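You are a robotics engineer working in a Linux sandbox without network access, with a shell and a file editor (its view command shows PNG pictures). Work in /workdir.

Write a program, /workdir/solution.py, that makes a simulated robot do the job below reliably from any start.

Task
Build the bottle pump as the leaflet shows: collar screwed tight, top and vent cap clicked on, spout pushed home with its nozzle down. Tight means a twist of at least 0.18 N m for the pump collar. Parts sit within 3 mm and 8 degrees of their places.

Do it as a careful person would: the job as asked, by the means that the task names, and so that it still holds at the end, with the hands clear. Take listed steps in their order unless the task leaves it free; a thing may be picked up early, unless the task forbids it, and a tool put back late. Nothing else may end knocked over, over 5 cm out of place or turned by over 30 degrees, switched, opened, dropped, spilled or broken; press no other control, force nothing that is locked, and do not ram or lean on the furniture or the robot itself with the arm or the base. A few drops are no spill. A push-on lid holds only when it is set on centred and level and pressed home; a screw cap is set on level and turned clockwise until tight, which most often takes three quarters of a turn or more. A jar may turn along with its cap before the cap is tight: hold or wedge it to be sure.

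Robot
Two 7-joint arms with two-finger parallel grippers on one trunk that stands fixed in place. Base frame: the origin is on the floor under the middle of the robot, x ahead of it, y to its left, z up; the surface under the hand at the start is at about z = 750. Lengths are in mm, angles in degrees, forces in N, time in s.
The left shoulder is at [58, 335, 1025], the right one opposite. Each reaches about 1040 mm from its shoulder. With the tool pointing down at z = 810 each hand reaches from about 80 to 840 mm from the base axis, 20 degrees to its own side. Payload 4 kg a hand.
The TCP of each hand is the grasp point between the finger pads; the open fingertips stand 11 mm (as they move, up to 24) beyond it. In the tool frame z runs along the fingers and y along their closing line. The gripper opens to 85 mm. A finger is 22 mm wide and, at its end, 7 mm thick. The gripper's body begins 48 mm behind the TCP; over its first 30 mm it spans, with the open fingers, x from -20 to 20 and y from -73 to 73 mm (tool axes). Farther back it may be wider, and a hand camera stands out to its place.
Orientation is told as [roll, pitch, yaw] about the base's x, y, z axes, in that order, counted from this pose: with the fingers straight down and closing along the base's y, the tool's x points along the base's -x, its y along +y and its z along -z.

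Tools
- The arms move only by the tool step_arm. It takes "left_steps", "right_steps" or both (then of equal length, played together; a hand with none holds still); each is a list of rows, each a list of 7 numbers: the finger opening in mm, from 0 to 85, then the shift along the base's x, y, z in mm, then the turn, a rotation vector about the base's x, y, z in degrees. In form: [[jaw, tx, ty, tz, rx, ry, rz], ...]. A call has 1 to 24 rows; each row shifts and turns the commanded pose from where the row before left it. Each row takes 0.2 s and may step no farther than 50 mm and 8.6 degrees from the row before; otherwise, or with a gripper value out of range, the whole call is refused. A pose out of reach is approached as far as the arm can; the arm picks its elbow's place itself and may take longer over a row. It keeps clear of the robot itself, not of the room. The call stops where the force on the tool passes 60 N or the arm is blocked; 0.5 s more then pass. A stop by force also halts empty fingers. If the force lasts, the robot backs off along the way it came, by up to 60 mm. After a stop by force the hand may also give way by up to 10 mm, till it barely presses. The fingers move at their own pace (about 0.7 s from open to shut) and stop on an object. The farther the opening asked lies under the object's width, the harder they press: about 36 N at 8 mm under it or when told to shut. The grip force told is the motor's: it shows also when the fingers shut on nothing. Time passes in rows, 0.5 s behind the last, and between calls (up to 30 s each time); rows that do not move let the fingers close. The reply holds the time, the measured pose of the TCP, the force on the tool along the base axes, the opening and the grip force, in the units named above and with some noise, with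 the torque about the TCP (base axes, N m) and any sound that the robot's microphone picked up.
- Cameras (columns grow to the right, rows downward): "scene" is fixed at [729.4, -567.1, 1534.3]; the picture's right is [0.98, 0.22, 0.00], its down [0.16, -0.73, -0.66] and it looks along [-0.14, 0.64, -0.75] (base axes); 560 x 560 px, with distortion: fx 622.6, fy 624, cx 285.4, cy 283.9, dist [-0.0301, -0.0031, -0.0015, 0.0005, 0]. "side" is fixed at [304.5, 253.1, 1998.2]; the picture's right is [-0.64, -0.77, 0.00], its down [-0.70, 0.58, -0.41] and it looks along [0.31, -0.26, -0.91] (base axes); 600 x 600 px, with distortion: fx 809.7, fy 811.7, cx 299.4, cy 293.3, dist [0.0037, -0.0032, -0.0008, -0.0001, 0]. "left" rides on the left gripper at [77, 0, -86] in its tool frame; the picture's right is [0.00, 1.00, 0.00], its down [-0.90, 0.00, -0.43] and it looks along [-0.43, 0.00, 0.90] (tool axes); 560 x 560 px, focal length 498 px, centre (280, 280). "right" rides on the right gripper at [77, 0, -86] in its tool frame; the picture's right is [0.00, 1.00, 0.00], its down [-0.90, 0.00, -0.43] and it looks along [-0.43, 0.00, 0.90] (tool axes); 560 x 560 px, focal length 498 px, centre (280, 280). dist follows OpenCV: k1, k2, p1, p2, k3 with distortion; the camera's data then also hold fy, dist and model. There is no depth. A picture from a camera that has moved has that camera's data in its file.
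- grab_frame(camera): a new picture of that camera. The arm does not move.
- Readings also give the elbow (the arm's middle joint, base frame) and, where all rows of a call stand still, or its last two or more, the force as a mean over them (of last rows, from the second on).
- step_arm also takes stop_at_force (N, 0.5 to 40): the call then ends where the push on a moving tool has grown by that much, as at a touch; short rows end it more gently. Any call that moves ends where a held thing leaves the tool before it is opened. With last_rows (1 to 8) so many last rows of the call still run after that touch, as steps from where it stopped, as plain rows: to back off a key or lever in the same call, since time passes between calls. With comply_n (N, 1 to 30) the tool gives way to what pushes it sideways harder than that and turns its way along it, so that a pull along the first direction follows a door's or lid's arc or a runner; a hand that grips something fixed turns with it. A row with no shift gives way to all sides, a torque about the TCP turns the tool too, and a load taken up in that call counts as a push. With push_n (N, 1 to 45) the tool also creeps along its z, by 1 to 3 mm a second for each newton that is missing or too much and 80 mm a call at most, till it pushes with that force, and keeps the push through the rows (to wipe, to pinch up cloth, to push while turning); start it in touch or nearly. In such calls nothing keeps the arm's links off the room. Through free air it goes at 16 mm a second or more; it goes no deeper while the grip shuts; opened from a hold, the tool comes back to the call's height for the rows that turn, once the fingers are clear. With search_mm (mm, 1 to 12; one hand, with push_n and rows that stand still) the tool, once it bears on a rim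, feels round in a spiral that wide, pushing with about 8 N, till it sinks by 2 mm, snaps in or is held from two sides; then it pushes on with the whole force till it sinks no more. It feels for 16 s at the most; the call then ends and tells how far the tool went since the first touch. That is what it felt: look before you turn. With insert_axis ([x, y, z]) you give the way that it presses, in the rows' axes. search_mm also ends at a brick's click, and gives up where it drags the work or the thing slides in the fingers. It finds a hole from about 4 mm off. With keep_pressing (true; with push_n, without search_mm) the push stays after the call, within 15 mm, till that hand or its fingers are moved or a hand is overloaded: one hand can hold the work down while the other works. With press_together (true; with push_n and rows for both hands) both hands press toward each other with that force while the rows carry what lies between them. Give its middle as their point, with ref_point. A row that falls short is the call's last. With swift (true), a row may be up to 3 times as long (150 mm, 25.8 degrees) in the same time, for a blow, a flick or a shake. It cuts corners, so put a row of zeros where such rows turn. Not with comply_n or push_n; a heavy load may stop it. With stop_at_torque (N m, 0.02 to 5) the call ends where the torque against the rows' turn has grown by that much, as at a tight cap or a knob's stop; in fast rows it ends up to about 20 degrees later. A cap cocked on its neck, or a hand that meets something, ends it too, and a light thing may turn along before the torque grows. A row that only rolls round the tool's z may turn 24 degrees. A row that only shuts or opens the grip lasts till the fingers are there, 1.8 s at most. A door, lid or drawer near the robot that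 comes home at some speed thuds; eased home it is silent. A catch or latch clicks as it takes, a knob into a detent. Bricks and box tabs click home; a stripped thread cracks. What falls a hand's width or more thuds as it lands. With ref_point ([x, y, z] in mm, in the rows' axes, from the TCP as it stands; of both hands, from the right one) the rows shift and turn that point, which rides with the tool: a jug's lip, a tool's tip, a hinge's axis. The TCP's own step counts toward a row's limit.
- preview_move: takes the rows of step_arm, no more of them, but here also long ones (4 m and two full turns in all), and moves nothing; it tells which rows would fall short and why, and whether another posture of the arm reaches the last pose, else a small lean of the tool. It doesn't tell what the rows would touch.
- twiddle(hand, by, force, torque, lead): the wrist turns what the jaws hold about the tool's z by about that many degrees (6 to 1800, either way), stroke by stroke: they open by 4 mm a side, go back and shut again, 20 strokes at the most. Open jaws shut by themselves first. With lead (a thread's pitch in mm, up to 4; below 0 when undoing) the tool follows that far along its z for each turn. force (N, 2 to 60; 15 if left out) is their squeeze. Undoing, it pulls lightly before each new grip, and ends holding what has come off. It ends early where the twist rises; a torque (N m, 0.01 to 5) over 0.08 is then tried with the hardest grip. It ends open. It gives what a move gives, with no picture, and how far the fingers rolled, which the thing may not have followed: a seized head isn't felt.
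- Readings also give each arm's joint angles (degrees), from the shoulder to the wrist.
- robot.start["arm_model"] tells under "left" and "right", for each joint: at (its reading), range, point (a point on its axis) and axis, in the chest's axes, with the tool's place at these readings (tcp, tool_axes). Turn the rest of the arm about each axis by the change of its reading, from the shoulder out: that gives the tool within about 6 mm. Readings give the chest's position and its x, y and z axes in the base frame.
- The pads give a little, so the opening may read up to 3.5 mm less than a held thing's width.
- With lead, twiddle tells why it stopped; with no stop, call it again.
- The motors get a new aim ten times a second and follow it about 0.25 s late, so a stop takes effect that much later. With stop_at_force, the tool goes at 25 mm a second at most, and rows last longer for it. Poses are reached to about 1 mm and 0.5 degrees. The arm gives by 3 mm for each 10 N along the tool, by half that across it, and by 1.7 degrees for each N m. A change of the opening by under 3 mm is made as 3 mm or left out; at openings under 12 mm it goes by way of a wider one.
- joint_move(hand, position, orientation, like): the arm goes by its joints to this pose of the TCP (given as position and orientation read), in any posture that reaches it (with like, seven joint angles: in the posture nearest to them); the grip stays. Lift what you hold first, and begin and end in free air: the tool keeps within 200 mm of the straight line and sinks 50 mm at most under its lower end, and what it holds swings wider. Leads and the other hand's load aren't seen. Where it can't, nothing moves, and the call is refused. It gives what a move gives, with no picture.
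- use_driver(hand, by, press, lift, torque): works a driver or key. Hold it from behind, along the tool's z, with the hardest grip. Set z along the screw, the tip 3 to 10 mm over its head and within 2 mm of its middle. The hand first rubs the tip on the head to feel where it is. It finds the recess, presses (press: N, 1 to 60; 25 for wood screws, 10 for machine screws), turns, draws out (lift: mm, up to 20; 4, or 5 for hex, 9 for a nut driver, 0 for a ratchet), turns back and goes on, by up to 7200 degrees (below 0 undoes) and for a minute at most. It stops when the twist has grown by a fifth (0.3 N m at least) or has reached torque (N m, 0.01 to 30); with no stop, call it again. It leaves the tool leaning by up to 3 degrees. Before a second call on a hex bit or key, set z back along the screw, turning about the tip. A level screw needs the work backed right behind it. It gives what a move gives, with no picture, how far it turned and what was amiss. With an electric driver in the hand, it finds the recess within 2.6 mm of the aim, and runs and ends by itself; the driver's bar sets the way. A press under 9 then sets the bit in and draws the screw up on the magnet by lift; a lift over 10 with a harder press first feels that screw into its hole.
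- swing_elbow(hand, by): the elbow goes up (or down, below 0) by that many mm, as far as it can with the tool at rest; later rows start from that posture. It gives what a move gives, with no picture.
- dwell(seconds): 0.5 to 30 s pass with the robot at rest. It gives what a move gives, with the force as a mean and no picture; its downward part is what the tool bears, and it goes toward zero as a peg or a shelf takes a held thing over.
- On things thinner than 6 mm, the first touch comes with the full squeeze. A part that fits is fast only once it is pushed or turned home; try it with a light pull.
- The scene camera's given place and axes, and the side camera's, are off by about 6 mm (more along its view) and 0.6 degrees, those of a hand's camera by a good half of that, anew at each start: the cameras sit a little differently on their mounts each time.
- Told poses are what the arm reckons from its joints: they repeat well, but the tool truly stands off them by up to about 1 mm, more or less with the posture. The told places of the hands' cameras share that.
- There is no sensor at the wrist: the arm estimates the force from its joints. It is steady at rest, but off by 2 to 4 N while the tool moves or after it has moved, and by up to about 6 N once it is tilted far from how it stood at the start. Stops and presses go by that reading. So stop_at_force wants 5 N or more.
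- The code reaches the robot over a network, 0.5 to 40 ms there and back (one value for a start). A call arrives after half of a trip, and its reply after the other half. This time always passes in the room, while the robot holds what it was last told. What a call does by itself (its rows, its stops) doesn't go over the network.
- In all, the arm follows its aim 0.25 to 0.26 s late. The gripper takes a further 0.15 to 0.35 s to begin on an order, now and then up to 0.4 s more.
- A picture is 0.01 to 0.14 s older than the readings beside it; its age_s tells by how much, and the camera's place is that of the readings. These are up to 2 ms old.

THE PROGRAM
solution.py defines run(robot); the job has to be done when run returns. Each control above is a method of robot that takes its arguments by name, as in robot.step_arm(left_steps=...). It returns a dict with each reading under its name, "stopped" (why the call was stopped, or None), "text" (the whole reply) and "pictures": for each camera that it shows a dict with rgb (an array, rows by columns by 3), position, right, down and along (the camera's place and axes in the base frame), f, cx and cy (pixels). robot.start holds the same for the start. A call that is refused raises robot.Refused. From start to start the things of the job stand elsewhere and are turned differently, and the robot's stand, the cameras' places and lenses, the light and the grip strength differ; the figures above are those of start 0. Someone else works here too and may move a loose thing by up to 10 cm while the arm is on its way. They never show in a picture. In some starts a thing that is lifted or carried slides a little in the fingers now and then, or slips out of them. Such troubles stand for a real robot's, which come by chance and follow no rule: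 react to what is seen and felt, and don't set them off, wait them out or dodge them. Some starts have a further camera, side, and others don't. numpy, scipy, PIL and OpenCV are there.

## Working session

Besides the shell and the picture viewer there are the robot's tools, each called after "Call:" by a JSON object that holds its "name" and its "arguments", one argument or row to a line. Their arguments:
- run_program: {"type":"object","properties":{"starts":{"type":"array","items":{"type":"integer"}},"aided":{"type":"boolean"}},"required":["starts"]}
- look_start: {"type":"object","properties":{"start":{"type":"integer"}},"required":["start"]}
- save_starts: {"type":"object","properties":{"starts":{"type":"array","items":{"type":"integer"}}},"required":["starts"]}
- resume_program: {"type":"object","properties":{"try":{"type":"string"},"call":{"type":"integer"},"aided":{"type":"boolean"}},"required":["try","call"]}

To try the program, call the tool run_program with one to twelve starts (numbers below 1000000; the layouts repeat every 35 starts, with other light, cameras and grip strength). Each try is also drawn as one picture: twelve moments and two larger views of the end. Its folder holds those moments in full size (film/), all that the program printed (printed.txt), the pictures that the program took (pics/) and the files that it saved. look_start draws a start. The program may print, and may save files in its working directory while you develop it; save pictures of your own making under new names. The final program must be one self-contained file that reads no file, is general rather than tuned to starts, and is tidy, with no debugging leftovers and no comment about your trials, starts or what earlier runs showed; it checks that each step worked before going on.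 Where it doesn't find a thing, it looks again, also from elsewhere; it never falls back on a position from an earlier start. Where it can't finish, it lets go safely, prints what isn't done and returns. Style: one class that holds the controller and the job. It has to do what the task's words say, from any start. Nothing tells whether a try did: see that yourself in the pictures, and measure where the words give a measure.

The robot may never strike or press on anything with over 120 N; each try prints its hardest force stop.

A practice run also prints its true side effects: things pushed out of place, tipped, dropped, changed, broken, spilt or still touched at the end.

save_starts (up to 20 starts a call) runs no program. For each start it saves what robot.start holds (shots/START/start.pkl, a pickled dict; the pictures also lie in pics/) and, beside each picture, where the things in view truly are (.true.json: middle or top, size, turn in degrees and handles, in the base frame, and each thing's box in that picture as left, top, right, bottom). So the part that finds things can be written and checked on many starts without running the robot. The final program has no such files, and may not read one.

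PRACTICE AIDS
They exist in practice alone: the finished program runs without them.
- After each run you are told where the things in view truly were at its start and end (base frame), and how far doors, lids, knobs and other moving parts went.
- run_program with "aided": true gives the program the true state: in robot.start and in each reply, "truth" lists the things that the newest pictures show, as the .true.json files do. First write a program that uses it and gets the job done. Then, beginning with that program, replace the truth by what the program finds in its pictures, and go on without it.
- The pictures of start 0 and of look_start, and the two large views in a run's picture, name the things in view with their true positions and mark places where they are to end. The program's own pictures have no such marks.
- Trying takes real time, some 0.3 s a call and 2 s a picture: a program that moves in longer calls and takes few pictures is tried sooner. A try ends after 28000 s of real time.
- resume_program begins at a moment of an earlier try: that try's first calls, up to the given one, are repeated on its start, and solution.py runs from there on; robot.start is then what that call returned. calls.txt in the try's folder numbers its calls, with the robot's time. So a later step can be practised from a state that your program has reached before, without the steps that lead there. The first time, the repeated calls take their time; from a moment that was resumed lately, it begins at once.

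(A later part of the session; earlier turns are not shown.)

Call:
{"name": "run_program", "arguments": {
  "starts": [25,26,27,28,29,30,31,32,33,34]
}}

```text
start 25: the program ran to its end; ended at 845 s after 725 calls; force stops 0; side effects: none; picture: runs/069_start25/film.png
truly, at the start (base frame, mm): pump body middle [541.0, -118.0, 801.0], turned 109.0 degrees; pump valve middle [451.0, 184.0, 757.0], turned 99.0 degrees; pump spring middle [605.0, 134.0, 775.0], turned -81.0 degrees; spring cap middle [611.0, -15.0, 763.0], turned 68.0 degrees; pump bellows middle [679.0, -35.0, 784.0], turned -90.0 degrees; pump spout middle [747.0, 105.0, 759.0], turned -83.0 degrees; vent cap middle [486.0, 141.0, 764.0], turned -34.0 degrees; pump collar middle [635.0, -201.0, 764.0], turned -1.0 degrees; pump top middle [532.0, -226.0, 767.0], turned -90.0 degrees; pump kit tray middle [593.0, -26.0, 773.0], turned -90.0 degrees
truly, at the end (base frame, mm): pump body middle [411.0, -31.0, 796.0], turned 86.0 degrees; pump valve middle [409.0, -26.0, 845.0], turned 28.0 degrees; pump spring middle [605.0, 134.0, 775.0], turned -81.0 degrees; spring cap middle [611.0, -15.0, 763.0], turned 68.0 degrees; pump bellows middle [679.0, -35.0, 784.0], turned -90.0 degrees; pump spout middle [747.0, 105.0, 759.0], turned -83.0 degrees; vent cap middle [408.0, -73.0, 817.0], turned 56.0 degrees; pump collar middle [635.0, -201.0, 764.0], turned -1.0 degrees; pump top middle [532.0, -226.0, 767.0], turned -90.0 degrees
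Trying again because the body does not stand as it was set down.
Trying again because the valve does not sit on its seat.
Trying again because the fingers missed the valve.
Trying again because the fingers missed the valve.
Trying again because the valve is nowhere to be seen.
Trying again because the valve is nowhere to be seen.
Trying again because the valve is nowhere to be seen.
Trying again because the valve is nowhere to be seen.
Trying again because the valve is nowhere to be seen.
Trying again because the valve is nowhere to be seen.
Stopped because the valve is nowhere to be seen. Not done: put the valve in; put the spring in; put the spring cap on; put the bellows on; put the collar on; screw the collar tight; click the top on; push the spout home, nozzle down.

start 26: the program ran to its end; ended at 1174 s after 828 calls; force stops 0; side effects: none; picture: runs/069_start26/film.png
truly, at the start (base frame, mm): pump body middle [549.0, 204.0, 801.0], turned -168.0 degrees; pump valve middle [670.0, 393.0, 771.0], turned -175.0 degrees; pump spring middle [638.0, 165.0, 775.0], turned -31.0 degrees; spring cap middle [738.0, 238.0, 758.0], turned -12.0 degrees; pump bellows middle [635.0, 75.0, 784.0], turned 38.0 degrees; pump spout middle [699.0, 266.0, 764.0], turned 20.0 degrees; vent cap middle [552.0, 8.0, 764.0], turned -139.0 degrees; pump collar middle [618.0, -46.0, 764.0], turned 133.0 degrees; pump top middle [518.0, -51.0, 767.0], turned -92.0 degrees; pump kit tray middle [584.0, 147.0, 773.0], turned -92.0 degrees
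truly, at the end (base frame, mm): pump body middle [377.0, 0.0, 796.0], turned 85.0 degrees; pump valve middle [377.0, 2.0, 844.0], turned 148.0 degrees; pump spring middle [378.0, 1.0, 848.0], turned -63.0 degrees; spring cap middle [379.0, 2.0, 870.0], turned -17.0 degrees; pump bellows middle [377.0, 2.0, 863.0], turned 141.0 degrees; pump spout middle [384.0, 81.0, 794.0], turned 85.0 degrees; vent cap middle [373.0, -42.0, 817.0], turned -23.0 degrees; pump collar middle [377.0, 2.0, 840.0], turned 103.0 degrees; pump top middle [377.0, 2.0, 896.0], turned -49.0 degrees; pump kit tray middle [550.0, 140.0, 773.0], turned -94.0 degrees
Trying again because the bellows is nowhere to be seen.
Trying again because the bellows is nowhere to be seen.
The collar bears a twist of 0.42 N m.
Trying again because the spout has shifted in the fingers.
The pump is built.

start 27: the program ran to its end; ended at 932 s after 649 calls; force stops 0; side effects: none; picture: runs/069_start27/film.png
truly, at the start (base frame, mm): pump body middle [538.0, 28.0, 801.0], turned 42.0 degrees; pump valve middle [543.0, 284.0, 771.0], turned 55.0 degrees; pump spring middle [749.0, 159.0, 770.0], turned 130.0 degrees; spring cap middle [745.0, 254.0, 758.0], turned 6.0 degrees; pump bellows middle [743.0, -10.0, 779.0], turned 81.0 degrees; pump spout middle [676.0, 20.0, 764.0], turned -105.0 degrees; vent cap middle [651.0, 310.0, 764.0], turned -63.0 degrees; pump collar middle [643.0, -140.0, 764.0], turned -91.0 degrees; pump top middle [541.0, -86.0, 767.0], turned 4.0 degrees; pump kit tray middle [585.0, 66.0, 773.0], turned -91.0 degrees
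truly, at the end (base frame, mm): pump body middle [373.0, 0.0, 796.0], turned 82.0 degrees; pump valve middle [374.0, 1.0, 844.0], turned 6.0 degrees; pump spring middle [372.0, 1.0, 848.0], turned 100.0 degrees; spring cap middle [372.0, 1.0, 870.0], turned -24.0 degrees; pump bellows middle [373.0, 1.0, 863.0], turned 94.0 degrees; pump spout middle [384.0, 80.0, 794.0], turned 82.0 degrees; vent cap middle [367.0, -43.0, 817.0], turned -68.0 degrees; pump collar middle [373.0, 1.0, 840.0], turned -67.0 degrees; pump top middle [373.0, 1.0, 896.0], turned 7.0 degrees
Trying again because the body does not stand as it was set down.
The collar bears a twist of 0.40 N m.
Trying again because the spout has left the fingers.
The pump is built.

start 28: the program ran to its end; ended at 919 s after 646 calls; force stops 0; side effects: none; picture: runs/069_start28/film.png
truly, at the start (base frame, mm): pump body middle [667.0, -40.0, 801.0], turned -80.0 degrees; pump valve middle [644.0, 175.0, 771.0], turned -96.0 degrees; pump spring middle [789.0, 20.0, 775.0], turned -98.0 degrees; spring cap middle [700.0, 167.0, 763.0], turned -169.0 degrees; pump bellows middle [741.0, -159.0, 784.0], turned 158.0 degrees; pump spout middle [791.0, 103.0, 769.0], turned 143.0 degrees; vent cap middle [620.0, 93.0, 764.0], turned -96.0 degrees; pump collar middle [752.0, -252.0, 764.0], turned -89.0 degrees; pump top middle [620.0, -170.0, 767.0], turned -133.0 degrees; pump kit tray middle [690.0, -47.0, 773.0], turned -89.0 degrees
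truly, at the end (base frame, mm): pump body middle [430.0, 0.0, 796.0], turned 82.0 degrees; pump valve middle [430.0, 1.0, 844.0], turned -119.0 degrees; pump spring middle [431.0, 1.0, 848.0], turned -115.0 degrees; spring cap middle [431.0, 2.0, 870.0], turned 167.0 degrees; pump bellows middle [430.0, 1.0, 863.0], turned -178.0 degrees; pump spout middle [441.0, 80.0, 794.0], turned 82.0 degrees; vent cap middle [424.0, -42.0, 817.0], turned 17.0 degrees; pump collar middle [430.0, 1.0, 840.0], turned -57.0 degrees; pump top middle [430.0, 1.0, 896.0], turned -109.0 degrees
The collar bears a twist of 0.43 N m.
Trying again because the spout has left the fingers.
The pump is built.

start 29: the program ran to its end; ended at 846 s after 581 calls; force stops 0; side effects: none; picture: runs/069_start29/film.png
truly, at the start (base frame, mm): pump body middle [642.0, 215.0, 801.0], turned -75.0 degrees; pump valve middle [641.0, 296.0, 771.0], turned -112.0 degrees; pump spring middle [747.0, 312.0, 775.0], turned -51.0 degrees; spring cap middle [736.0, 242.0, 763.0], turned -98.0 degrees; pump bellows middle [717.0, 37.0, 784.0], turned -78.0 degrees; pump spout middle [823.0, 181.0, 759.0], turned 84.0 degrees; vent cap middle [665.0, 379.0, 764.0], turned 102.0 degrees; pump collar middle [755.0, -67.0, 764.0], turned -119.0 degrees; pump top middle [656.0, -46.0, 767.0], turned -56.0 degrees; pump kit tray middle [684.0, 133.0, 773.0], turned -91.0 degrees
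truly, at the end (base frame, mm): pump body middle [427.0, -2.0, 796.0], turned 82.0 degrees; pump valve middle [426.0, 0.0, 844.0], turned -158.0 degrees; pump spring middle [426.0, -1.0, 848.0], turned -140.0 degrees; spring cap middle [426.0, -1.0, 870.0], turned -170.0 degrees; pump bellows middle [426.0, -1.0, 863.0], turned -98.0 degrees; pump spout middle [438.0, 78.0, 794.0], turned 82.0 degrees; vent cap middle [421.0, -44.0, 817.0], turned 98.0 degrees; pump collar middle [427.0, -1.0, 840.0], turned -87.0 degrees; pump top middle [426.0, -1.0, 896.0], turned -66.0 degrees
The collar bears a twist of 0.52 N m.
The pump is built.

start 30: the program ran to its end; ended at 925 s after 654 calls; force stops 0; side effects: none; picture: runs/069_start30/film.png
truly, at the start (base frame, mm): pump body middle [583.0, 112.0, 801.0], turned -150.0 degrees; pump valve middle [561.0, 214.0, 771.0], turned 128.0 degrees; pump spring middle [794.0, 119.0, 770.0], turned 92.0 degrees; spring cap middle [680.0, 282.0, 763.0], turned -162.0 degrees; pump bellows middle [706.0, 44.0, 784.0], turned 157.0 degrees; pump spout middle [762.0, 244.0, 774.0], turned -120.0 degrees; vent cap middle [597.0, 24.0, 764.0], turned 49.0 degrees; pump collar middle [716.0, -104.0, 764.0], turned 171.0 degrees; pump top middle [606.0, -66.0, 767.0], turned 60.0 degrees; pump kit tray middle [638.0, 110.0, 773.0], turned -90.0 degrees
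truly, at the end (base frame, mm): pump body middle [433.0, -2.0, 796.0], turned 83.0 degrees; pump valve middle [434.0, 0.0, 844.0], turned 92.0 degrees; pump spring middle [434.0, -1.0, 848.0], turned 63.0 degrees; spring cap middle [435.0, -1.0, 870.0], turned 145.0 degrees; pump bellows middle [434.0, 0.0, 863.0], turned 137.0 degrees; pump spout middle [444.0, 79.0, 794.0], turned 83.0 degrees; vent cap middle [428.0, -44.0, 817.0], turned 161.0 degrees; pump collar middle [434.0, 0.0, 840.0], turned 150.0 degrees; pump top middle [434.0, 0.0, 896.0], turned 51.0 degrees
Trying again because the body does not stand as it was set down.
The collar bears a twist of 0.83 N m.
The pump is built.

start 31: the program ran to its end; ended at 1015 s after 758 calls; force stops 0; side effects: none; picture: runs/069_start31/film.png
truly, at the start (base frame, mm): pump body middle [635.0, 57.0, 801.0], turned -78.0 degrees; pump valve middle [598.0, -68.0, 771.0], turned 115.0 degrees; pump spring middle [718.0, 214.0, 775.0], turned 8.0 degrees; spring cap middle [776.0, -49.0, 763.0], turned 27.0 degrees; pump bellows middle [736.0, 53.0, 784.0], turned -27.0 degrees; pump spout middle [804.0, 168.0, 761.0], turned -170.0 degrees; vent cap middle [619.0, 192.0, 764.0], turned 106.0 degrees; pump collar middle [678.0, -78.0, 764.0], turned -19.0 degrees; pump top middle [629.0, -167.0, 767.0], turned -87.0 degrees
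truly, at the end (base frame, mm): pump body middle [434.0, -2.0, 796.0], turned 83.0 degrees; pump valve middle [435.0, -1.0, 844.0], turned 99.0 degrees; pump spring middle [435.0, -2.0, 848.0], turned 34.0 degrees; spring cap middle [434.0, -1.0, 870.0], turned -60.0 degrees; pump bellows middle [434.0, -1.0, 863.0], turned -54.0 degrees; pump spout middle [444.0, 78.0, 794.0], turned 83.0 degrees; vent cap middle [429.0, -45.0, 817.0], turned -151.0 degrees; pump collar middle [434.0, -1.0, 840.0], turned -18.0 degrees; pump top middle [434.0, -1.0, 896.0], turned -62.0 degrees
Trying again because the spring cap does not go down onto its seat.
Trying again because the fingers missed the bellows.
The collar bears a twist of 0.40 N m.
The pump is built.

start 32: the program ran to its end; ended at 971 s after 696 calls; force stops 0; side effects: none; picture: runs/069_start32/film.png
truly, at the start (base frame, mm): pump body middle [501.0, 68.0, 801.0], turned 177.0 degrees; pump valve middle [502.0, -11.0, 771.0], turned -93.0 degrees; pump spring middle [727.0, 34.0, 770.0], turned 25.0 degrees; spring cap middle [706.0, 187.0, 761.0], turned 114.0 degrees; pump bellows middle [632.0, 41.0, 784.0], turned -2.0 degrees; pump spout middle [538.0, 248.0, 772.0], turned 26.0 degrees; vent cap middle [470.0, -21.0, 764.0], turned 159.0 degrees; pump collar middle [667.0, -192.0, 764.0], turned -85.0 degrees; pump top middle [549.0, -90.0, 767.0], turned -159.0 degrees; pump kit tray middle [577.0, 17.0, 773.0], turned -89.0 degrees; pump leaflet middle [864.0, -11.0, 883.0], turned -91.0 degrees
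truly, at the end (base frame, mm): pump body middle [368.0, -1.0, 796.0], turned 84.0 degrees; pump valve middle [368.0, 0.0, 844.0], turned -101.0 degrees; pump spring middle [367.0, 0.0, 848.0], turned 9.0 degrees; spring cap middle [368.0, 0.0, 870.0], turned 96.0 degrees; pump bellows middle [367.0, 1.0, 863.0], turned -19.0 degrees; pump spout middle [376.0, 80.0, 794.0], turned 84.0 degrees; vent cap middle [363.0, -43.0, 817.0], turned -66.0 degrees; pump collar middle [368.0, 1.0, 840.0], turned -63.0 degrees; pump top middle [367.0, 1.0, 896.0], turned -150.0 degrees
Trying again because the fingers missed the vent cap.
Trying again because the spring cap has left the fingers.
The collar bears a twist of 0.41 N m.
The pump is built.

start 33: the program ran to its end; ended at 886 s after 620 calls; force stops 0; side effects: none; picture: runs/069_start33/film.png
truly, at the start (base frame, mm): pump body middle [558.0, 95.0, 801.0], turned -89.0 degrees; pump valve middle [491.0, 161.0, 771.0], turned 53.0 degrees; pump spring middle [575.0, 187.0, 775.0], turned -21.0 degrees; spring cap middle [641.0, 76.0, 763.0], turned -8.0 degrees; pump bellows middle [660.0, -5.0, 784.0], turned -89.0 degrees; pump spout middle [681.0, 161.0, 763.0], turned 74.0 degrees; vent cap middle [528.0, 275.0, 764.0], turned 115.0 degrees; pump collar middle [666.0, -98.0, 764.0], turned 117.0 degrees; pump top middle [547.0, -29.0, 767.0], turned 158.0 degrees; pump kit tray middle [588.0, 94.0, 773.0], turned -89.0 degrees
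truly, at the end (base frame, mm): pump body middle [367.0, 0.0, 796.0], turned 83.0 degrees; pump valve middle [367.0, 1.0, 844.0], turned 20.0 degrees; pump spring middle [368.0, 0.0, 848.0], turned -50.0 degrees; spring cap middle [367.0, 1.0, 870.0], turned -17.0 degrees; pump bellows middle [367.0, 1.0, 863.0], turned -134.0 degrees; pump spout middle [377.0, 80.0, 794.0], turned 83.0 degrees; vent cap middle [362.0, -43.0, 817.0], turned -130.0 degrees; pump collar middle [367.0, 1.0, 840.0], turned 137.0 degrees; pump top middle [367.0, 1.0, 896.0], turned 144.0 degrees; pump kit tray middle [588.0, 94.0, 773.0], turned -89.0 degrees
Trying again because the bellows has shifted in the fingers.
The collar bears a twist of 0.59 N m.
The pump is built.

start 34: the program ran to its end; ended at 980 s after 671 calls; force stops 0; side effects: none; picture: runs/069_start34/film.png
truly, at the start (base frame, mm): pump body middle [648.0, -44.0, 801.0], turned -64.0 degrees; pump valve middle [660.0, 119.0, 771.0], turned -6.0 degrees; pump spring middle [737.0, -118.0, 775.0], turned 142.0 degrees; spring cap middle [680.0, 234.0, 763.0], turned 7.0 degrees; pump bellows middle [778.0, 34.0, 784.0], turned 114.0 degrees; pump spout middle [845.0, 163.0, 759.0], turned -119.0 degrees; vent cap middle [596.0, 55.0, 764.0], turned -134.0 degrees; pump collar middle [748.0, -195.0, 764.0], turned -90.0 degrees; pump top middle [661.0, -192.0, 767.0], turned -47.0 degrees; pump kit tray middle [688.0, 10.0, 773.0], turned -90.0 degrees
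truly, at the end (base frame, mm): pump body middle [421.0, 7.0, 796.0], turned 82.0 degrees; pump valve middle [422.0, 9.0, 844.0], turned -36.0 degrees; pump spring middle [422.0, 9.0, 848.0], turned 170.0 degrees; spring cap middle [421.0, 9.0, 870.0], turned -47.0 degrees; pump bellows middle [421.0, 9.0, 863.0], turned 96.0 degrees; pump spout middle [432.0, 88.0, 794.0], turned 82.0 degrees; vent cap middle [415.0, -35.0, 817.0], turned -128.0 degrees; pump collar middle [421.0, 9.0, 840.0], turned -79.0 degrees; pump top middle [421.0, 9.0, 896.0], turned -16.0 degrees
Trying again because the vent cap has left the fingers.
The collar bears a twist of 0.43 N m.
The pump is built.
```

View /workdir/runs/069_start25/film.png

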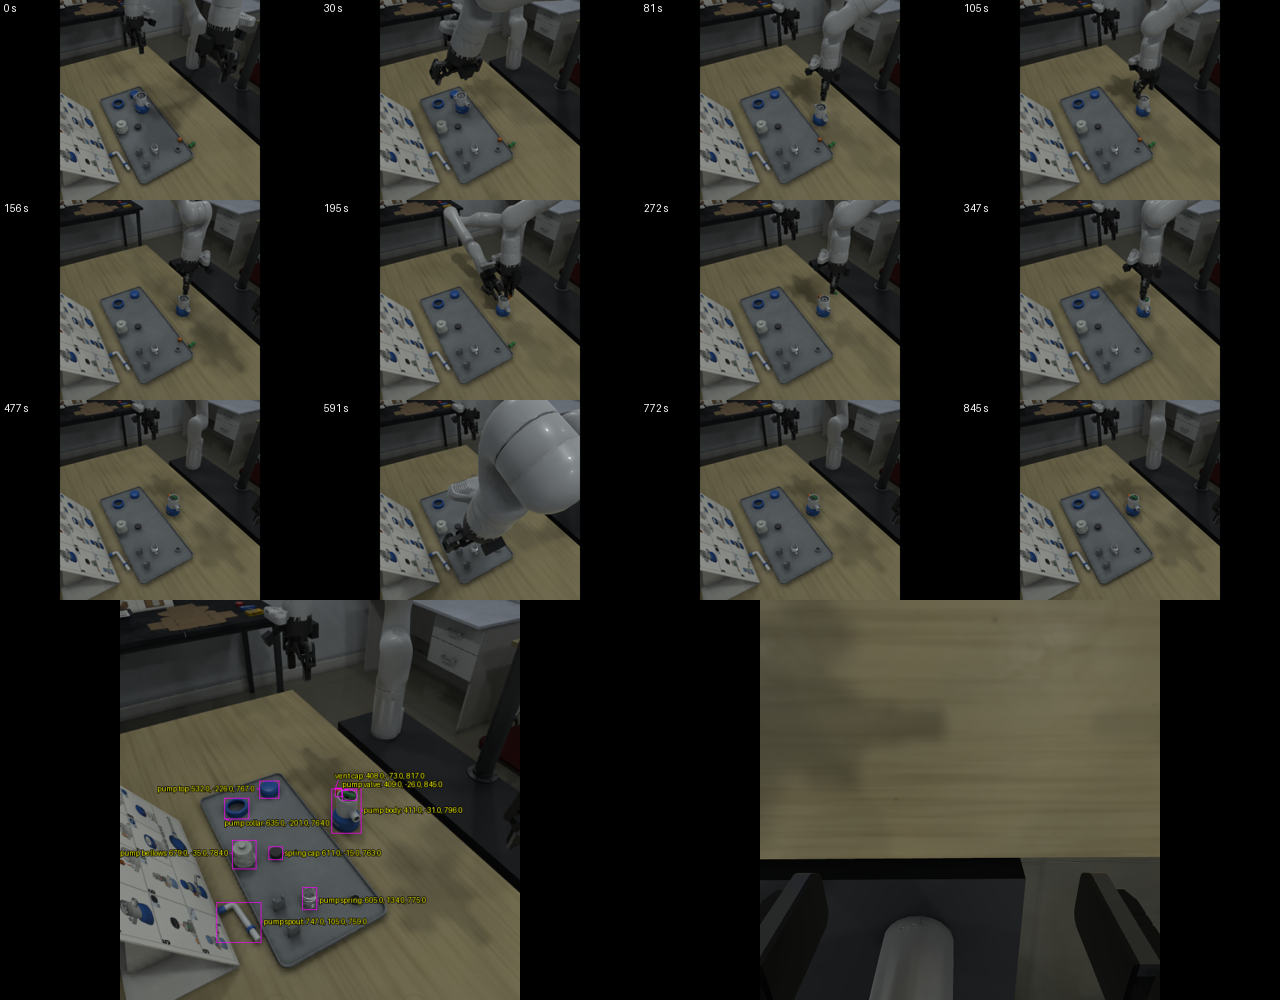

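View /workdir/runs/069_start26/film.png

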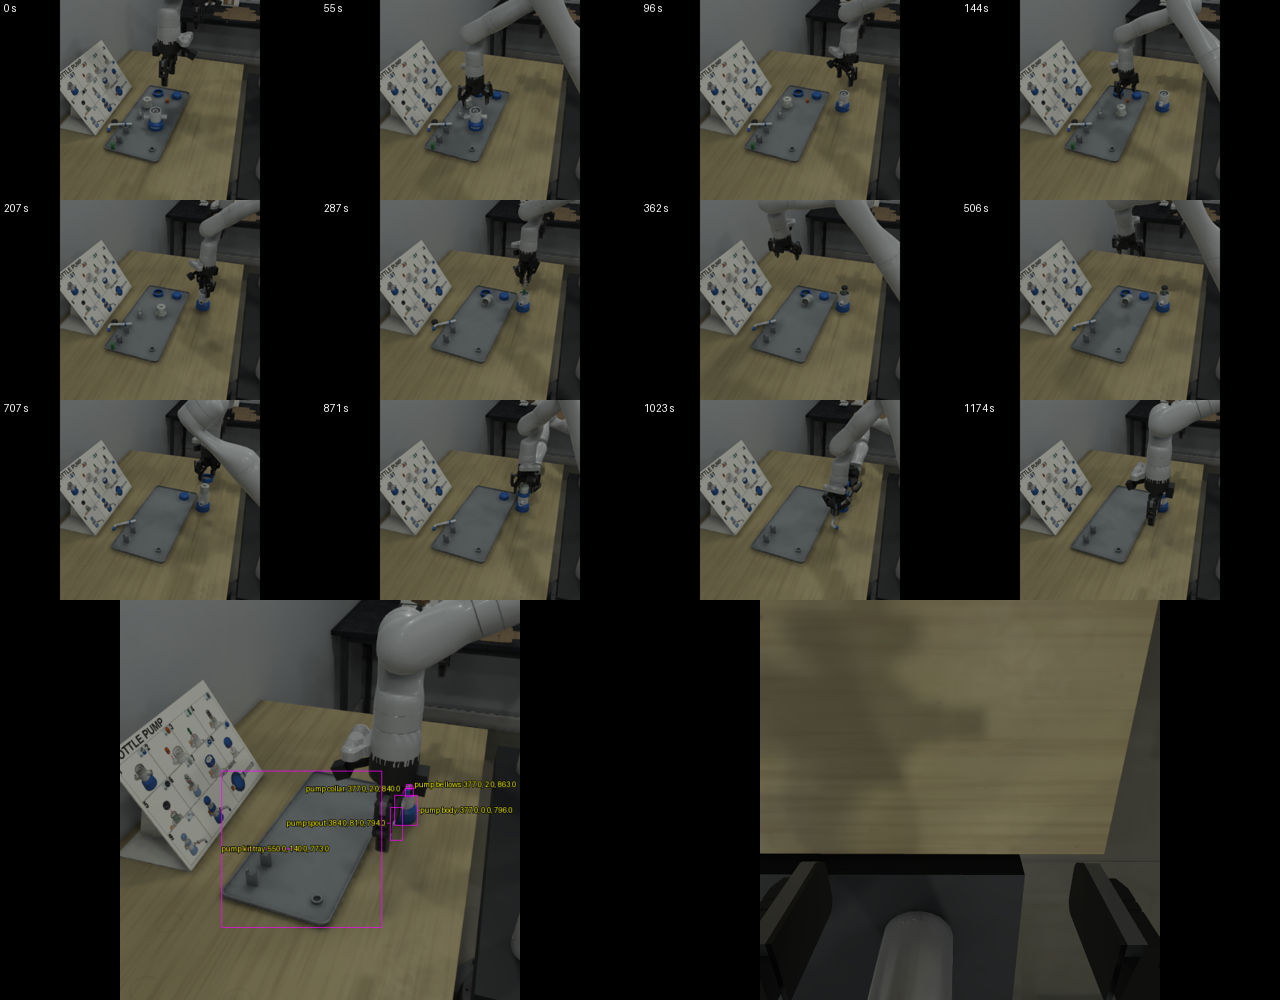

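```bash
cd /workdir && cat /tmp/ls.py /tmp/mont.py; cat b.sh; cat lg; ls runs/069_start25 runs/069_start25/pics | head -150; head -5 runs/069_start25/calls.txt
```

```text
import json,glob,os,sys
fs=sorted(glob.glob(sys.argv[1]+'/pics/*.json'),key=lambda f:int(os.path.basename(f).split('_')[0]))
lo,hi=int(sys.argv[2]),int(sys.argv[3])
print('; '.join(os.path.basename(f)[:-5]+' '+str([round(x) for x in json.load(open(f))['position']]) for f in fs if lo<=int(os.path.basename(f).split('_')[0])<=hi))
import sys
from PIL import Image,ImageDraw
d=sys.argv[1]+'/pics/'; names=sys.argv[2:]; c=3 if len(names)<=6 else 4; s=560 if c==3 else 420
W=Image.new('RGB',(c*s,((len(names)-1)//c+1)*s))
for i,n in enumerate(names):
    n=n if '_' in n else n+'_left'
    im=Image.open(d+n+'.png').convert('RGB').resize((s,s)); ImageDraw.Draw(im).text((4,4),n,fill='yellow'); W.paste(im,((i%c)*s,(i//c)*s))
W.save('/tmp/m.png')
#!/bin/bash
cd /workdir; cat src/[a-y]_*.py devrun.py "$@" > solution.py; python3 -m py_compile solution.py
#!/bin/bash
# lg run start [from-pattern] : condensed log
f=$(ls -d /workdir/runs/*$1_start$2)/log.txt
sed -n "/${3:-STEP}/,/${4:-ZZZZ}/p" $f | grep -v -e 'no route' -e 'changed by as much' -e 'heard snap' -e 'torque grew' | sed 's/ \+/ /g; s/\[ /[/g' | cut -c1-150
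runs/069_start25:
calls.txt
film
film.png
pics
printed.txt
solution.py

runs/069_start25/pics:
000_left.json
000_left.png
000_right.json
000_right.png
000_scene.json
000_scene.png
000_side.json
000_side.png
012_left.json
012_left.png
017_left.json
017_left.png
021_left.json
021_left.png
026_left.json
026_left.png
030_left.json
030_left.png
036_left.json
036_left.png
041_left.json
041_left.png
062_left.json
062_left.png
066_left.json
066_left.png
072_left.json
072_left.png
076_left.json
076_left.png
097_left.json
097_left.png
102_left.json
102_left.png
107_left.json
107_left.png
111_left.json
111_left.png
116_left.json
116_left.png
120_left.json
120_left.png
128_right.json
128_right.png
132_right.json
132_right.png
137_right.json
137_right.png
141_right.json
141_right.png
149_left.json
149_left.png
154_left.json
154_left.png
167_left.json
167_left.png
174_left.json
174_left.png
187_left.json
187_left.png
196_left.json
196_left.png
201_left.json
201_left.png
224_left.json
224_left.png
228_left.json
228_left.png
233_left.json
233_left.png
238_left.json
238_left.png
252_left.json
252_left.png
266_left.json
266_left.png
271_left.json
271_left.png
275_left.json
275_left.png
287_left.json
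287_left.png
305_left.json
305_left.png
310_left.json
310_left.png
330_left.json
330_left.png
334_left.json
334_left.png
338_left.json
338_left.png
342_left.json
342_left.png
347_left.json
347_left.png
351_left.json
351_left.png
355_left.json
355_left.png
359_left.json
359_left.png
363_left.json
363_left.png
367_left.json
367_left.png
374_right.json
374_right.png
378_right.json
378_right.png
382_right.json
382_right.png
386_right.json
386_right.png
391_right.json
391_right.png
395_right.json
395_right.png
401_left.json
401_left.png
405_left.json
405_left.png
410_left.json
410_left.png
414_left.json
414_left.png
418_left.json
418_left.png
422_left.json
422_left.png
426_left.json
426_left.png
430_left.json
430_left.png
437_right.json
437_right.png
441_right.json
441_right.png
445_right.json
445_right.png
449_right.json
1 1.2 s step_arm
2 1.9 s step_arm
3 9.3 s joint_move
4 10.1 s step_arm
5 10.8 s step_arm
```

```bash
cd /workdir && python3 /tmp/mont.py runs/069_start25 224 233 238 252 266 271 275 287 305 310 330 334 && cp /tmp/m.png /tmp/m25.png; sed -n 225,335p runs/069_start25/calls.txt | tr '\n' ';'; echo; python3 /tmp/ls.py runs/069_start26 100 330; cat devrun.py
```

```text
225 275.8 s step_arm;226 276.5 s step_arm;227 277.2 s step_arm;228 277.9 s step_arm;229 280.3 s step_arm;230 281.0 s step_arm;231 282.1 s step_arm;232 283.0 s step_arm;233 283.1 s preview_move;234 284.3 s step_arm;235 285.0 s step_arm;236 285.0 s grab_frame;237 285.6 s preview_move;238 286.7 s step_arm;239 287.4 s step_arm;240 287.4 s grab_frame;241 288.1 s preview_move;242 289.0 s step_arm;243 289.7 s step_arm;244 289.7 s grab_frame;245 294.5 s preview_move;246 294.5 s preview_move;247 296.4 s step_arm;248 297.7 s step_arm;249 298.8 s step_arm;250 299.9 s step_arm;251 300.8 s step_arm;252 300.9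 s preview_move;253 301.8 s step_arm;254 302.5 s step_arm;255 302.5 s grab_frame;256 329.2 s preview_move;257 329.3 s preview_move;258 331.8 s step_arm;259 332.5 s step_arm;260 333.2 s step_arm;261 333.9 s step_arm;262 334.6 s step_arm;263 336.2 s step_arm;264 337.3 s step_arm;265 338.2 s step_arm;266 338.2 s preview_move;267 341.7 s step_arm;268 342.0 s preview_move;269 342.0 s preview_move;270 345.1 s step_arm;271 345.8 s step_arm;272 345.8 s grab_frame;273 347.1 s preview_move;274 348.2 s step_arm;275 348.9 s step_arm;276 348.9 s grab_frame;277 351.6 s preview_move;278 351.6 s preview_move;279 353.1 s step_arm;280 353.8 s step_arm;281 354.5 s step_arm;282 356.2 s step_arm;283 358.0 s step_arm;284 358.9 s step_arm;285 359.0 s preview_move;286 359.0 s preview_move;287 363.5 s step_arm;288 365.3 s step_arm;289 366.4 s step_arm;290 367.3 s step_arm;291 367.5 s preview_move;292 367.6 s preview_move;293 368.7 s step_arm;294 369.4 s step_arm;295 369.4 s grab_frame;296 370.6 s preview_move;297 371.7 s step_arm;298 372.4 s step_arm;299 372.4 s grab_frame;300 374.5 s preview_move;301 376.8 s step_arm;302 377.5 s step_arm;303 377.5 s grab_frame;304 377.5 s preview_move;305 379.0 s step_arm;306 379.7 s step_arm;307 379.8 s grab_frame;308 381.3 s preview_move;309 386.0 s step_arm;310 386.7 s step_arm;311 386.7 s grab_frame;312 386.8 s preview_move;313 388.9 s step_arm;314 389.6 s step_arm;315 389.6 s grab_frame;316 389.6 s preview_move;317 391.7 s step_arm;318 392.4 s step_arm;319 392.4 s grab_frame;320 393.6 s preview_move;321 397.7 s step_arm;322 398.4 s step_arm;323 398.4 s grab_frame;324 398.5 s preview_move;325 400.6 s step_arm;326 401.3 s step_arm;327 401.3 s grab_frame;328 401.3 s preview_move;329 404.2 s step_arm;330 405.6 s step_arm;331 405.6 s grab_frame;332 406.9 s preview_move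;333 410.4 s step_arm;334 410.4 s preview_move;335 414.3 s step_arm;
102_right [327, 147, 957]; 106_right [313, 55, 1001]; 115_left [650, 14, 948]; 119_left [624, -30, 893]; 135_left [372, -43, 984]; 142_left [372, -43, 984]; 156_left [375, -32, 971]; 166_left [284, -19, 1019]; 170_left [320, -54, 964]; 190_left [462, -18, 1019]; 195_left [426, -54, 965]; 200_left [744, 346, 963]; 204_left [745, 396, 909]; 218_left [402, -30, 995]; 233_left [427, -52, 988]; 238_left [725, 194, 975]; 242_left [713, 146, 919]; 257_left [396, -25, 1014]; 272_left [427, -54, 996]; 278_left [751, 145, 943]; 282_left [788, 180, 889]; 299_left [393, -25, 1011]; 314_left [423, -57, 1006]; 319_left [676, -7, 991]; 323_left [636, 136, 1130]; 328_left [637, 16, 1130]
import pickle,time,sys
np.set_printoptions(suppress=True,linewidth=200)
_S=None; _LOG=[]; DROPS={}
def TN(name): return name if name in('vent cap','spring cap') else 'pump '+name
def note(*a,T=None,truth=None,picture=False):
    s=_S; out=[f'{x:.2f}' if isinstance(x,(float,np.floating)) else str(x) for x in a]
    if T is not None and TN(a[1]) in s.tr:
        t=s.tr[TN(a[1])]; out.append('err %s tilt %.0f/%d'%((apply(T,middle(a[1]))-t['centre']).round(1),angle(T[:3,2],Z),t['tilt']))
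    elif T is not None: out.append('at %s tilt %.0f'%(apply(T,middle(a[1])).round(),angle(T[:3,2],Z)))
    if truth and TN(truth) in s.tr: out.append(str((s.tr[TN(truth)]['foot_top_z'],s.tr[TN(truth)]['yaw'])))
    line=f"[{s.ncall} p{s.npic} {s.state['time_s']:.0f}s] "+' '.join(out)
    open('log.txt','a').write(line+'\n')
    if a[0] in('TROUBLE','HEARD'): print(line[:150])
class Dev(PumpBuilder):
    def __init__(s,robot):
        super().__init__(robot); s.tr={k['name']:k for k in robot.start.get('truth') or []}; s.ncall=0; s.npic=0; s.held=set(); s.drops=None
    def call(s,control,**a):
        r=super().call(control,**a); s.ncall+=1
        if s.load: s.held.add(TN(s.load.name))
        for k in s.state.get('truth') or []:
            o=s.tr.get(k['name']); s.tr[k['name']]=k
            if o and not(s.load and TN(s.load.name)==k['name']) and k['name'] not in map(TN,s.fitted):
                d=np.array(k['centre'])-o['centre']
                if np.linalg.norm(d)>4 and k['name'] not in s.held: note('   MOVED',k['name'],d.round(),'to',np.round(k['centre']),'tilt',k['tilt'],'yaw',o['yaw'],k['yaw'])
                s.held.discard(k['name'])
        if r: note('   stop',r[:110])
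        if s.state.get('heard'): note('   heard',s.state['heard'])
        return r
    def can_play(s,h,steps):
        ok=super().can_play(h,steps); s.ncall+=bool(steps)
        if not ok: note('   no route',h)
        return ok
    def survey(s):
        super().survey()
        if 'leaflet' in s.places and 'pump leaflet' in s.tr: note('leaflet',(apply(s.places['leaflet'],[0,96.5,0])[:2]-s.tr['pump leaflet']['centre'][:2]).round())
        else: note('leaflet','leaflet' in s.places,s.tr.get('pump leaflet',{}).get('centre'))
    def look(s,hand):
        v=super().look(hand); s.npic+=1
        p=dict(s.state['pictures'][hand]); p['rgb']=cv2.imencode('.png',p['rgb'])[1]
        pickle.dump(dict(p=p,hand=hand,l={k:x for k,x in s.state.items() if k!='pictures'},tr=s.tr,mount=s.mount,places=s.places,fitted=s.fitted,load=s.load and vars(s.load)),open(f'p{s.npic:03d}.pkl','wb'))
        return v
def run(robot):
    global _S
    _S=Dev(robot); t=time.time(); _S.build(); print('calls',_S.ncall,'pics',_S.npic,'real %.0f cpu %.0f'%(time.time()-t,time.process_time()))
```

View /tmp/m25.png

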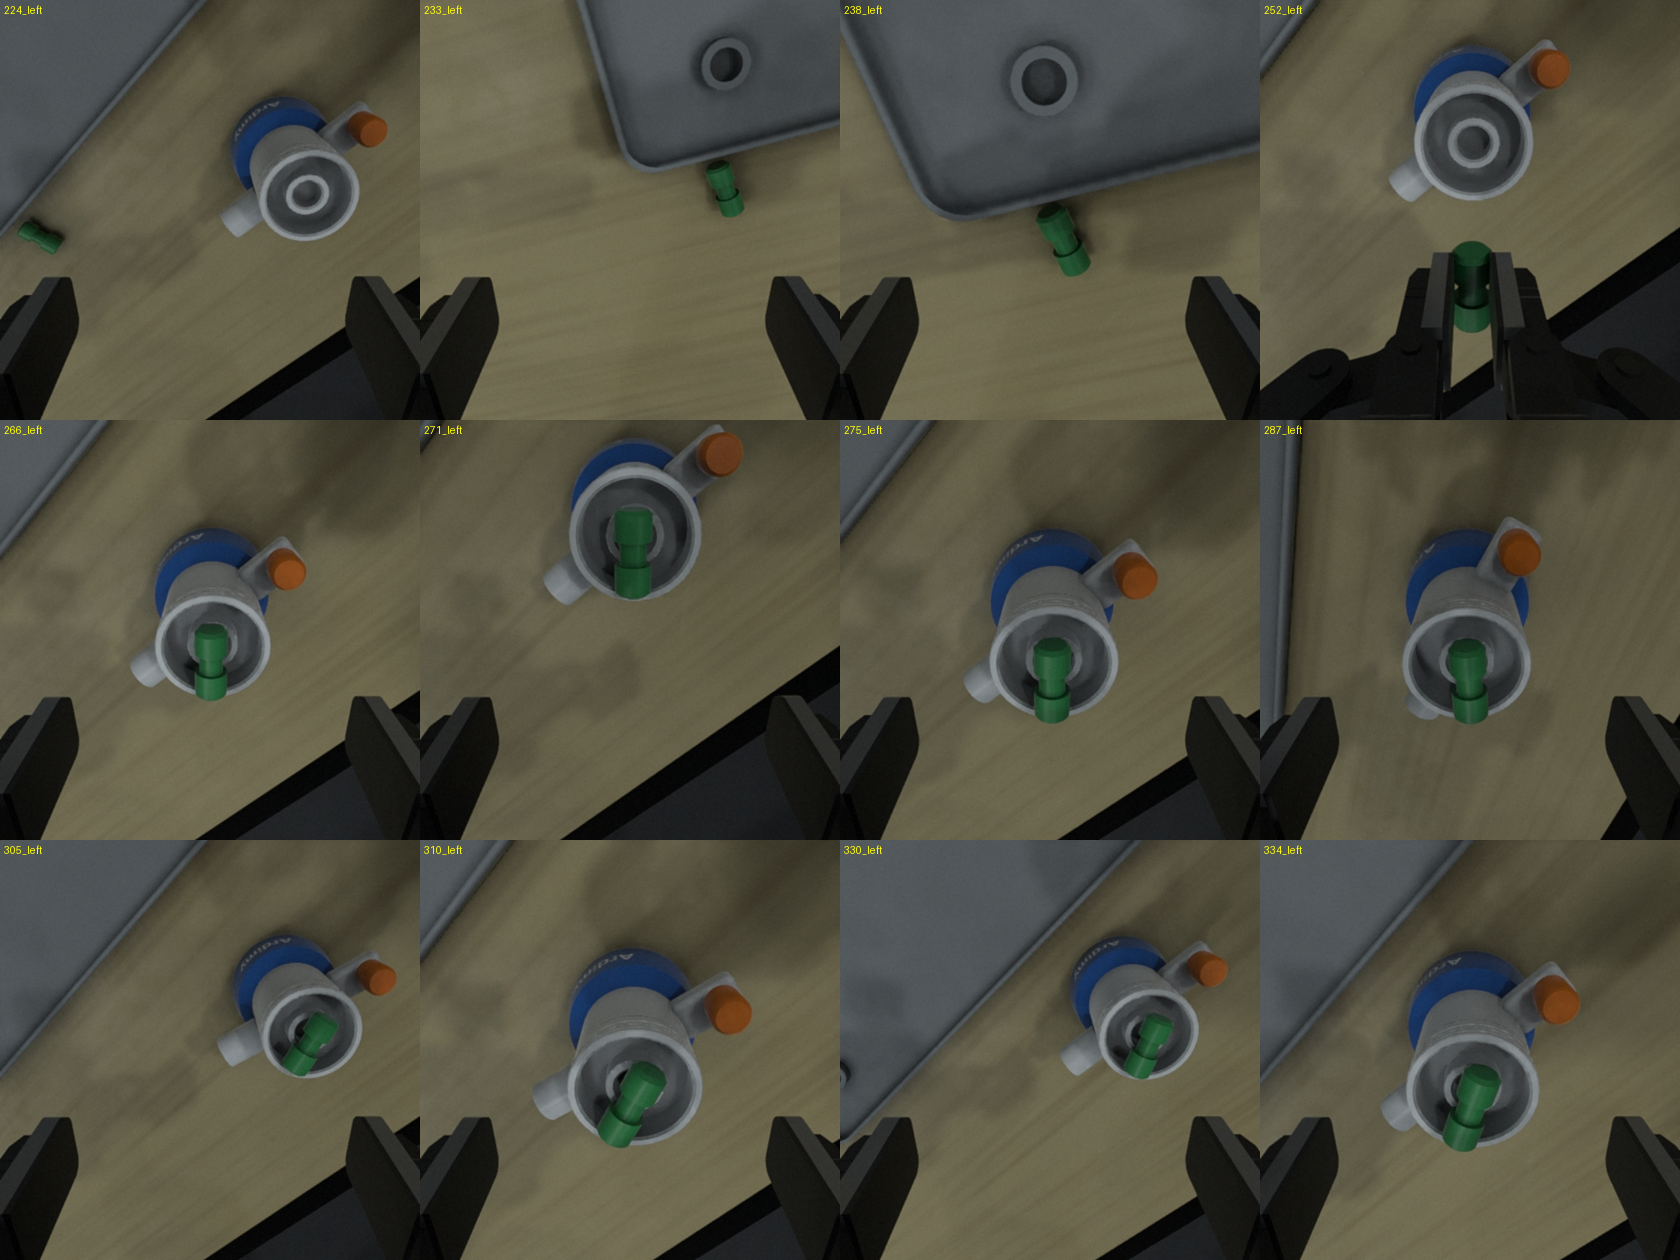

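```bash
cd /workdir && python3 /tmp/ls.py runs/069_start26 0 100; python3 /tmp/mont.py runs/069_start26 115 119 190 200 204 218 238 242 278 319 323 328 && cp /tmp/m.png /tmp/m26.png; sed -n 185,300p runs/069_start26/calls.txt | tr '\n' ';'; cat runs/069_start26/printed.txt | head -20; ls runs/069_start26/film
```

```text
000_left [394, 273, 1148]; 000_scene [250, 1057, 1535]; 000_side [403, 95, 1713]; 000_right [366, -121, 1215]; 012_left [622, 419, 1199]; 017_left [620, 290, 1200]; 021_left [621, 161, 1200]; 026_left [621, 30, 1201]; 030_left [620, -100, 1200]; 036_left [544, 114, 1025]; 041_left [585, 138, 969]; 062_left [461, -20, 1019]; 066_left [425, -55, 964]; 071_left [313, -56, 1002]; 076_left [373, -3, 1091]; 080_left [523, 34, 958]; 085_left [431, 56, 1002]; 093_right [433, -55, 1002]; 097_right [373, 2, 1091]
185 233.8 s step_arm;186 234.0 s preview_move;187 234.0 s preview_move;188 239.3 s step_arm;189 244.4 s step_arm;190 245.1 s step_arm;191 245.2 s grab_frame;192 247.1 s step_arm;193 247.8 s step_arm;194 248.6 s step_arm;195 249.3 s step_arm;196 250.0 s step_arm;197 250.8 s step_arm;198 253.2 s step_arm;199 253.9 s step_arm;200 255.0 s step_arm;201 256.0 s step_arm;202 256.0 s preview_move;203 257.5 s step_arm;204 258.2 s step_arm;205 258.2 s grab_frame;206 259.2 s preview_move;207 259.3 s preview_move;208 262.5 s step_arm;209 263.2 s step_arm;210 263.2 s grab_frame;211 263.6 s preview_move;212 264.9 s step_arm;213 265.6 s step_arm;214 265.6 s grab_frame;215 268.1 s preview_move;216 268.1 s preview_move;217 269.2 s step_arm;218 270.0 s step_arm;219 270.7 s step_arm;220 272.4 s step_arm;221 273.6 s step_arm;222 274.5 s step_arm;223 274.6 s preview_move;224 274.6 s preview_move;225 280.0 s step_arm;226 281.5 s step_arm;227 282.2 s step_arm;228 282.3 s grab_frame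;229 287.3 s step_arm;230 288.1 s step_arm;231 288.9 s step_arm;232 289.6 s step_arm;233 290.4 s step_arm;234 291.1 s step_arm;235 294.8 s step_arm;236 295.5 s step_arm;237 296.7 s step_arm;238 297.6 s step_arm;239 297.6 s preview_move;240 298.9 s step_arm;241 299.6 s step_arm;242 299.6 s grab_frame;243 309.7 s preview_move;244 309.7 s preview_move;245 313.8 s step_arm;246 315.3 s step_arm;247 315.3 s grab_frame;248 315.6 s preview_move;249 316.7 s step_arm;250 317.4 s step_arm;251 317.5 s grab_frame;252 322.5 s preview_move;253 322.5 s preview_move;254 323.7 s step_arm;255 324.4 s step_arm;256 325.1 s step_arm;257 325.9 s step_arm;258 326.6 s step_arm;259 327.7 s step_arm;260 328.9 s step_arm;261 329.8 s step_arm;262 329.9 s preview_move;263 329.9 s preview_move;264 335.3 s step_arm;265 338.8 s step_arm;266 339.6 s step_arm;267 339.6 s grab_frame;268 341.6 s step_arm;269 342.3 s step_arm;270 343.0 s step_arm;271 343.9 s step_arm;272 344.6 s step_arm;273 345.4 s step_arm;274 347.2 s step_arm;275 347.9 s step_arm;276 349.1 s step_arm;277 350.0 s step_arm;278 350.1 s preview_move;279 351.3 s step_arm;280 352.0 s step_arm;281 352.1 s grab_frame;282 353.1 s preview_move;283 353.1 s preview_move;284 355.6 s step_arm;285 356.3 s step_arm;286 356.3 s grab_frame;287 357.1 s preview_move;288 359.9 s step_arm;289 360.6 s step_arm;290 360.6 s grab_frame;291 360.7 s preview_move;292 362.2 s step_arm;293 362.9 s step_arm;294 362.9 s grab_frame;295 367.6 s preview_move;296 370.5 s step_arm;297 371.2 s step_arm;298 371.3 s grab_frame;299 375.9 s preview_move;300 379.0 s step_arm;Trying again because the bellows is nowhere to be seen.
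Trying again because the bellows is nowhere to be seen.
The collar bears a twist of 0.42 N m.
Trying again because the spout has shifted in the fingers.
The pump is built.
00_0s.png
01_55s.png
02_96s.png
03_144s.png
04_207s.png
05_287s.png
06_362s.png
07_506s.png
08_707s.png
09_871s.png
10_1023s.png
11_1174s.png
```

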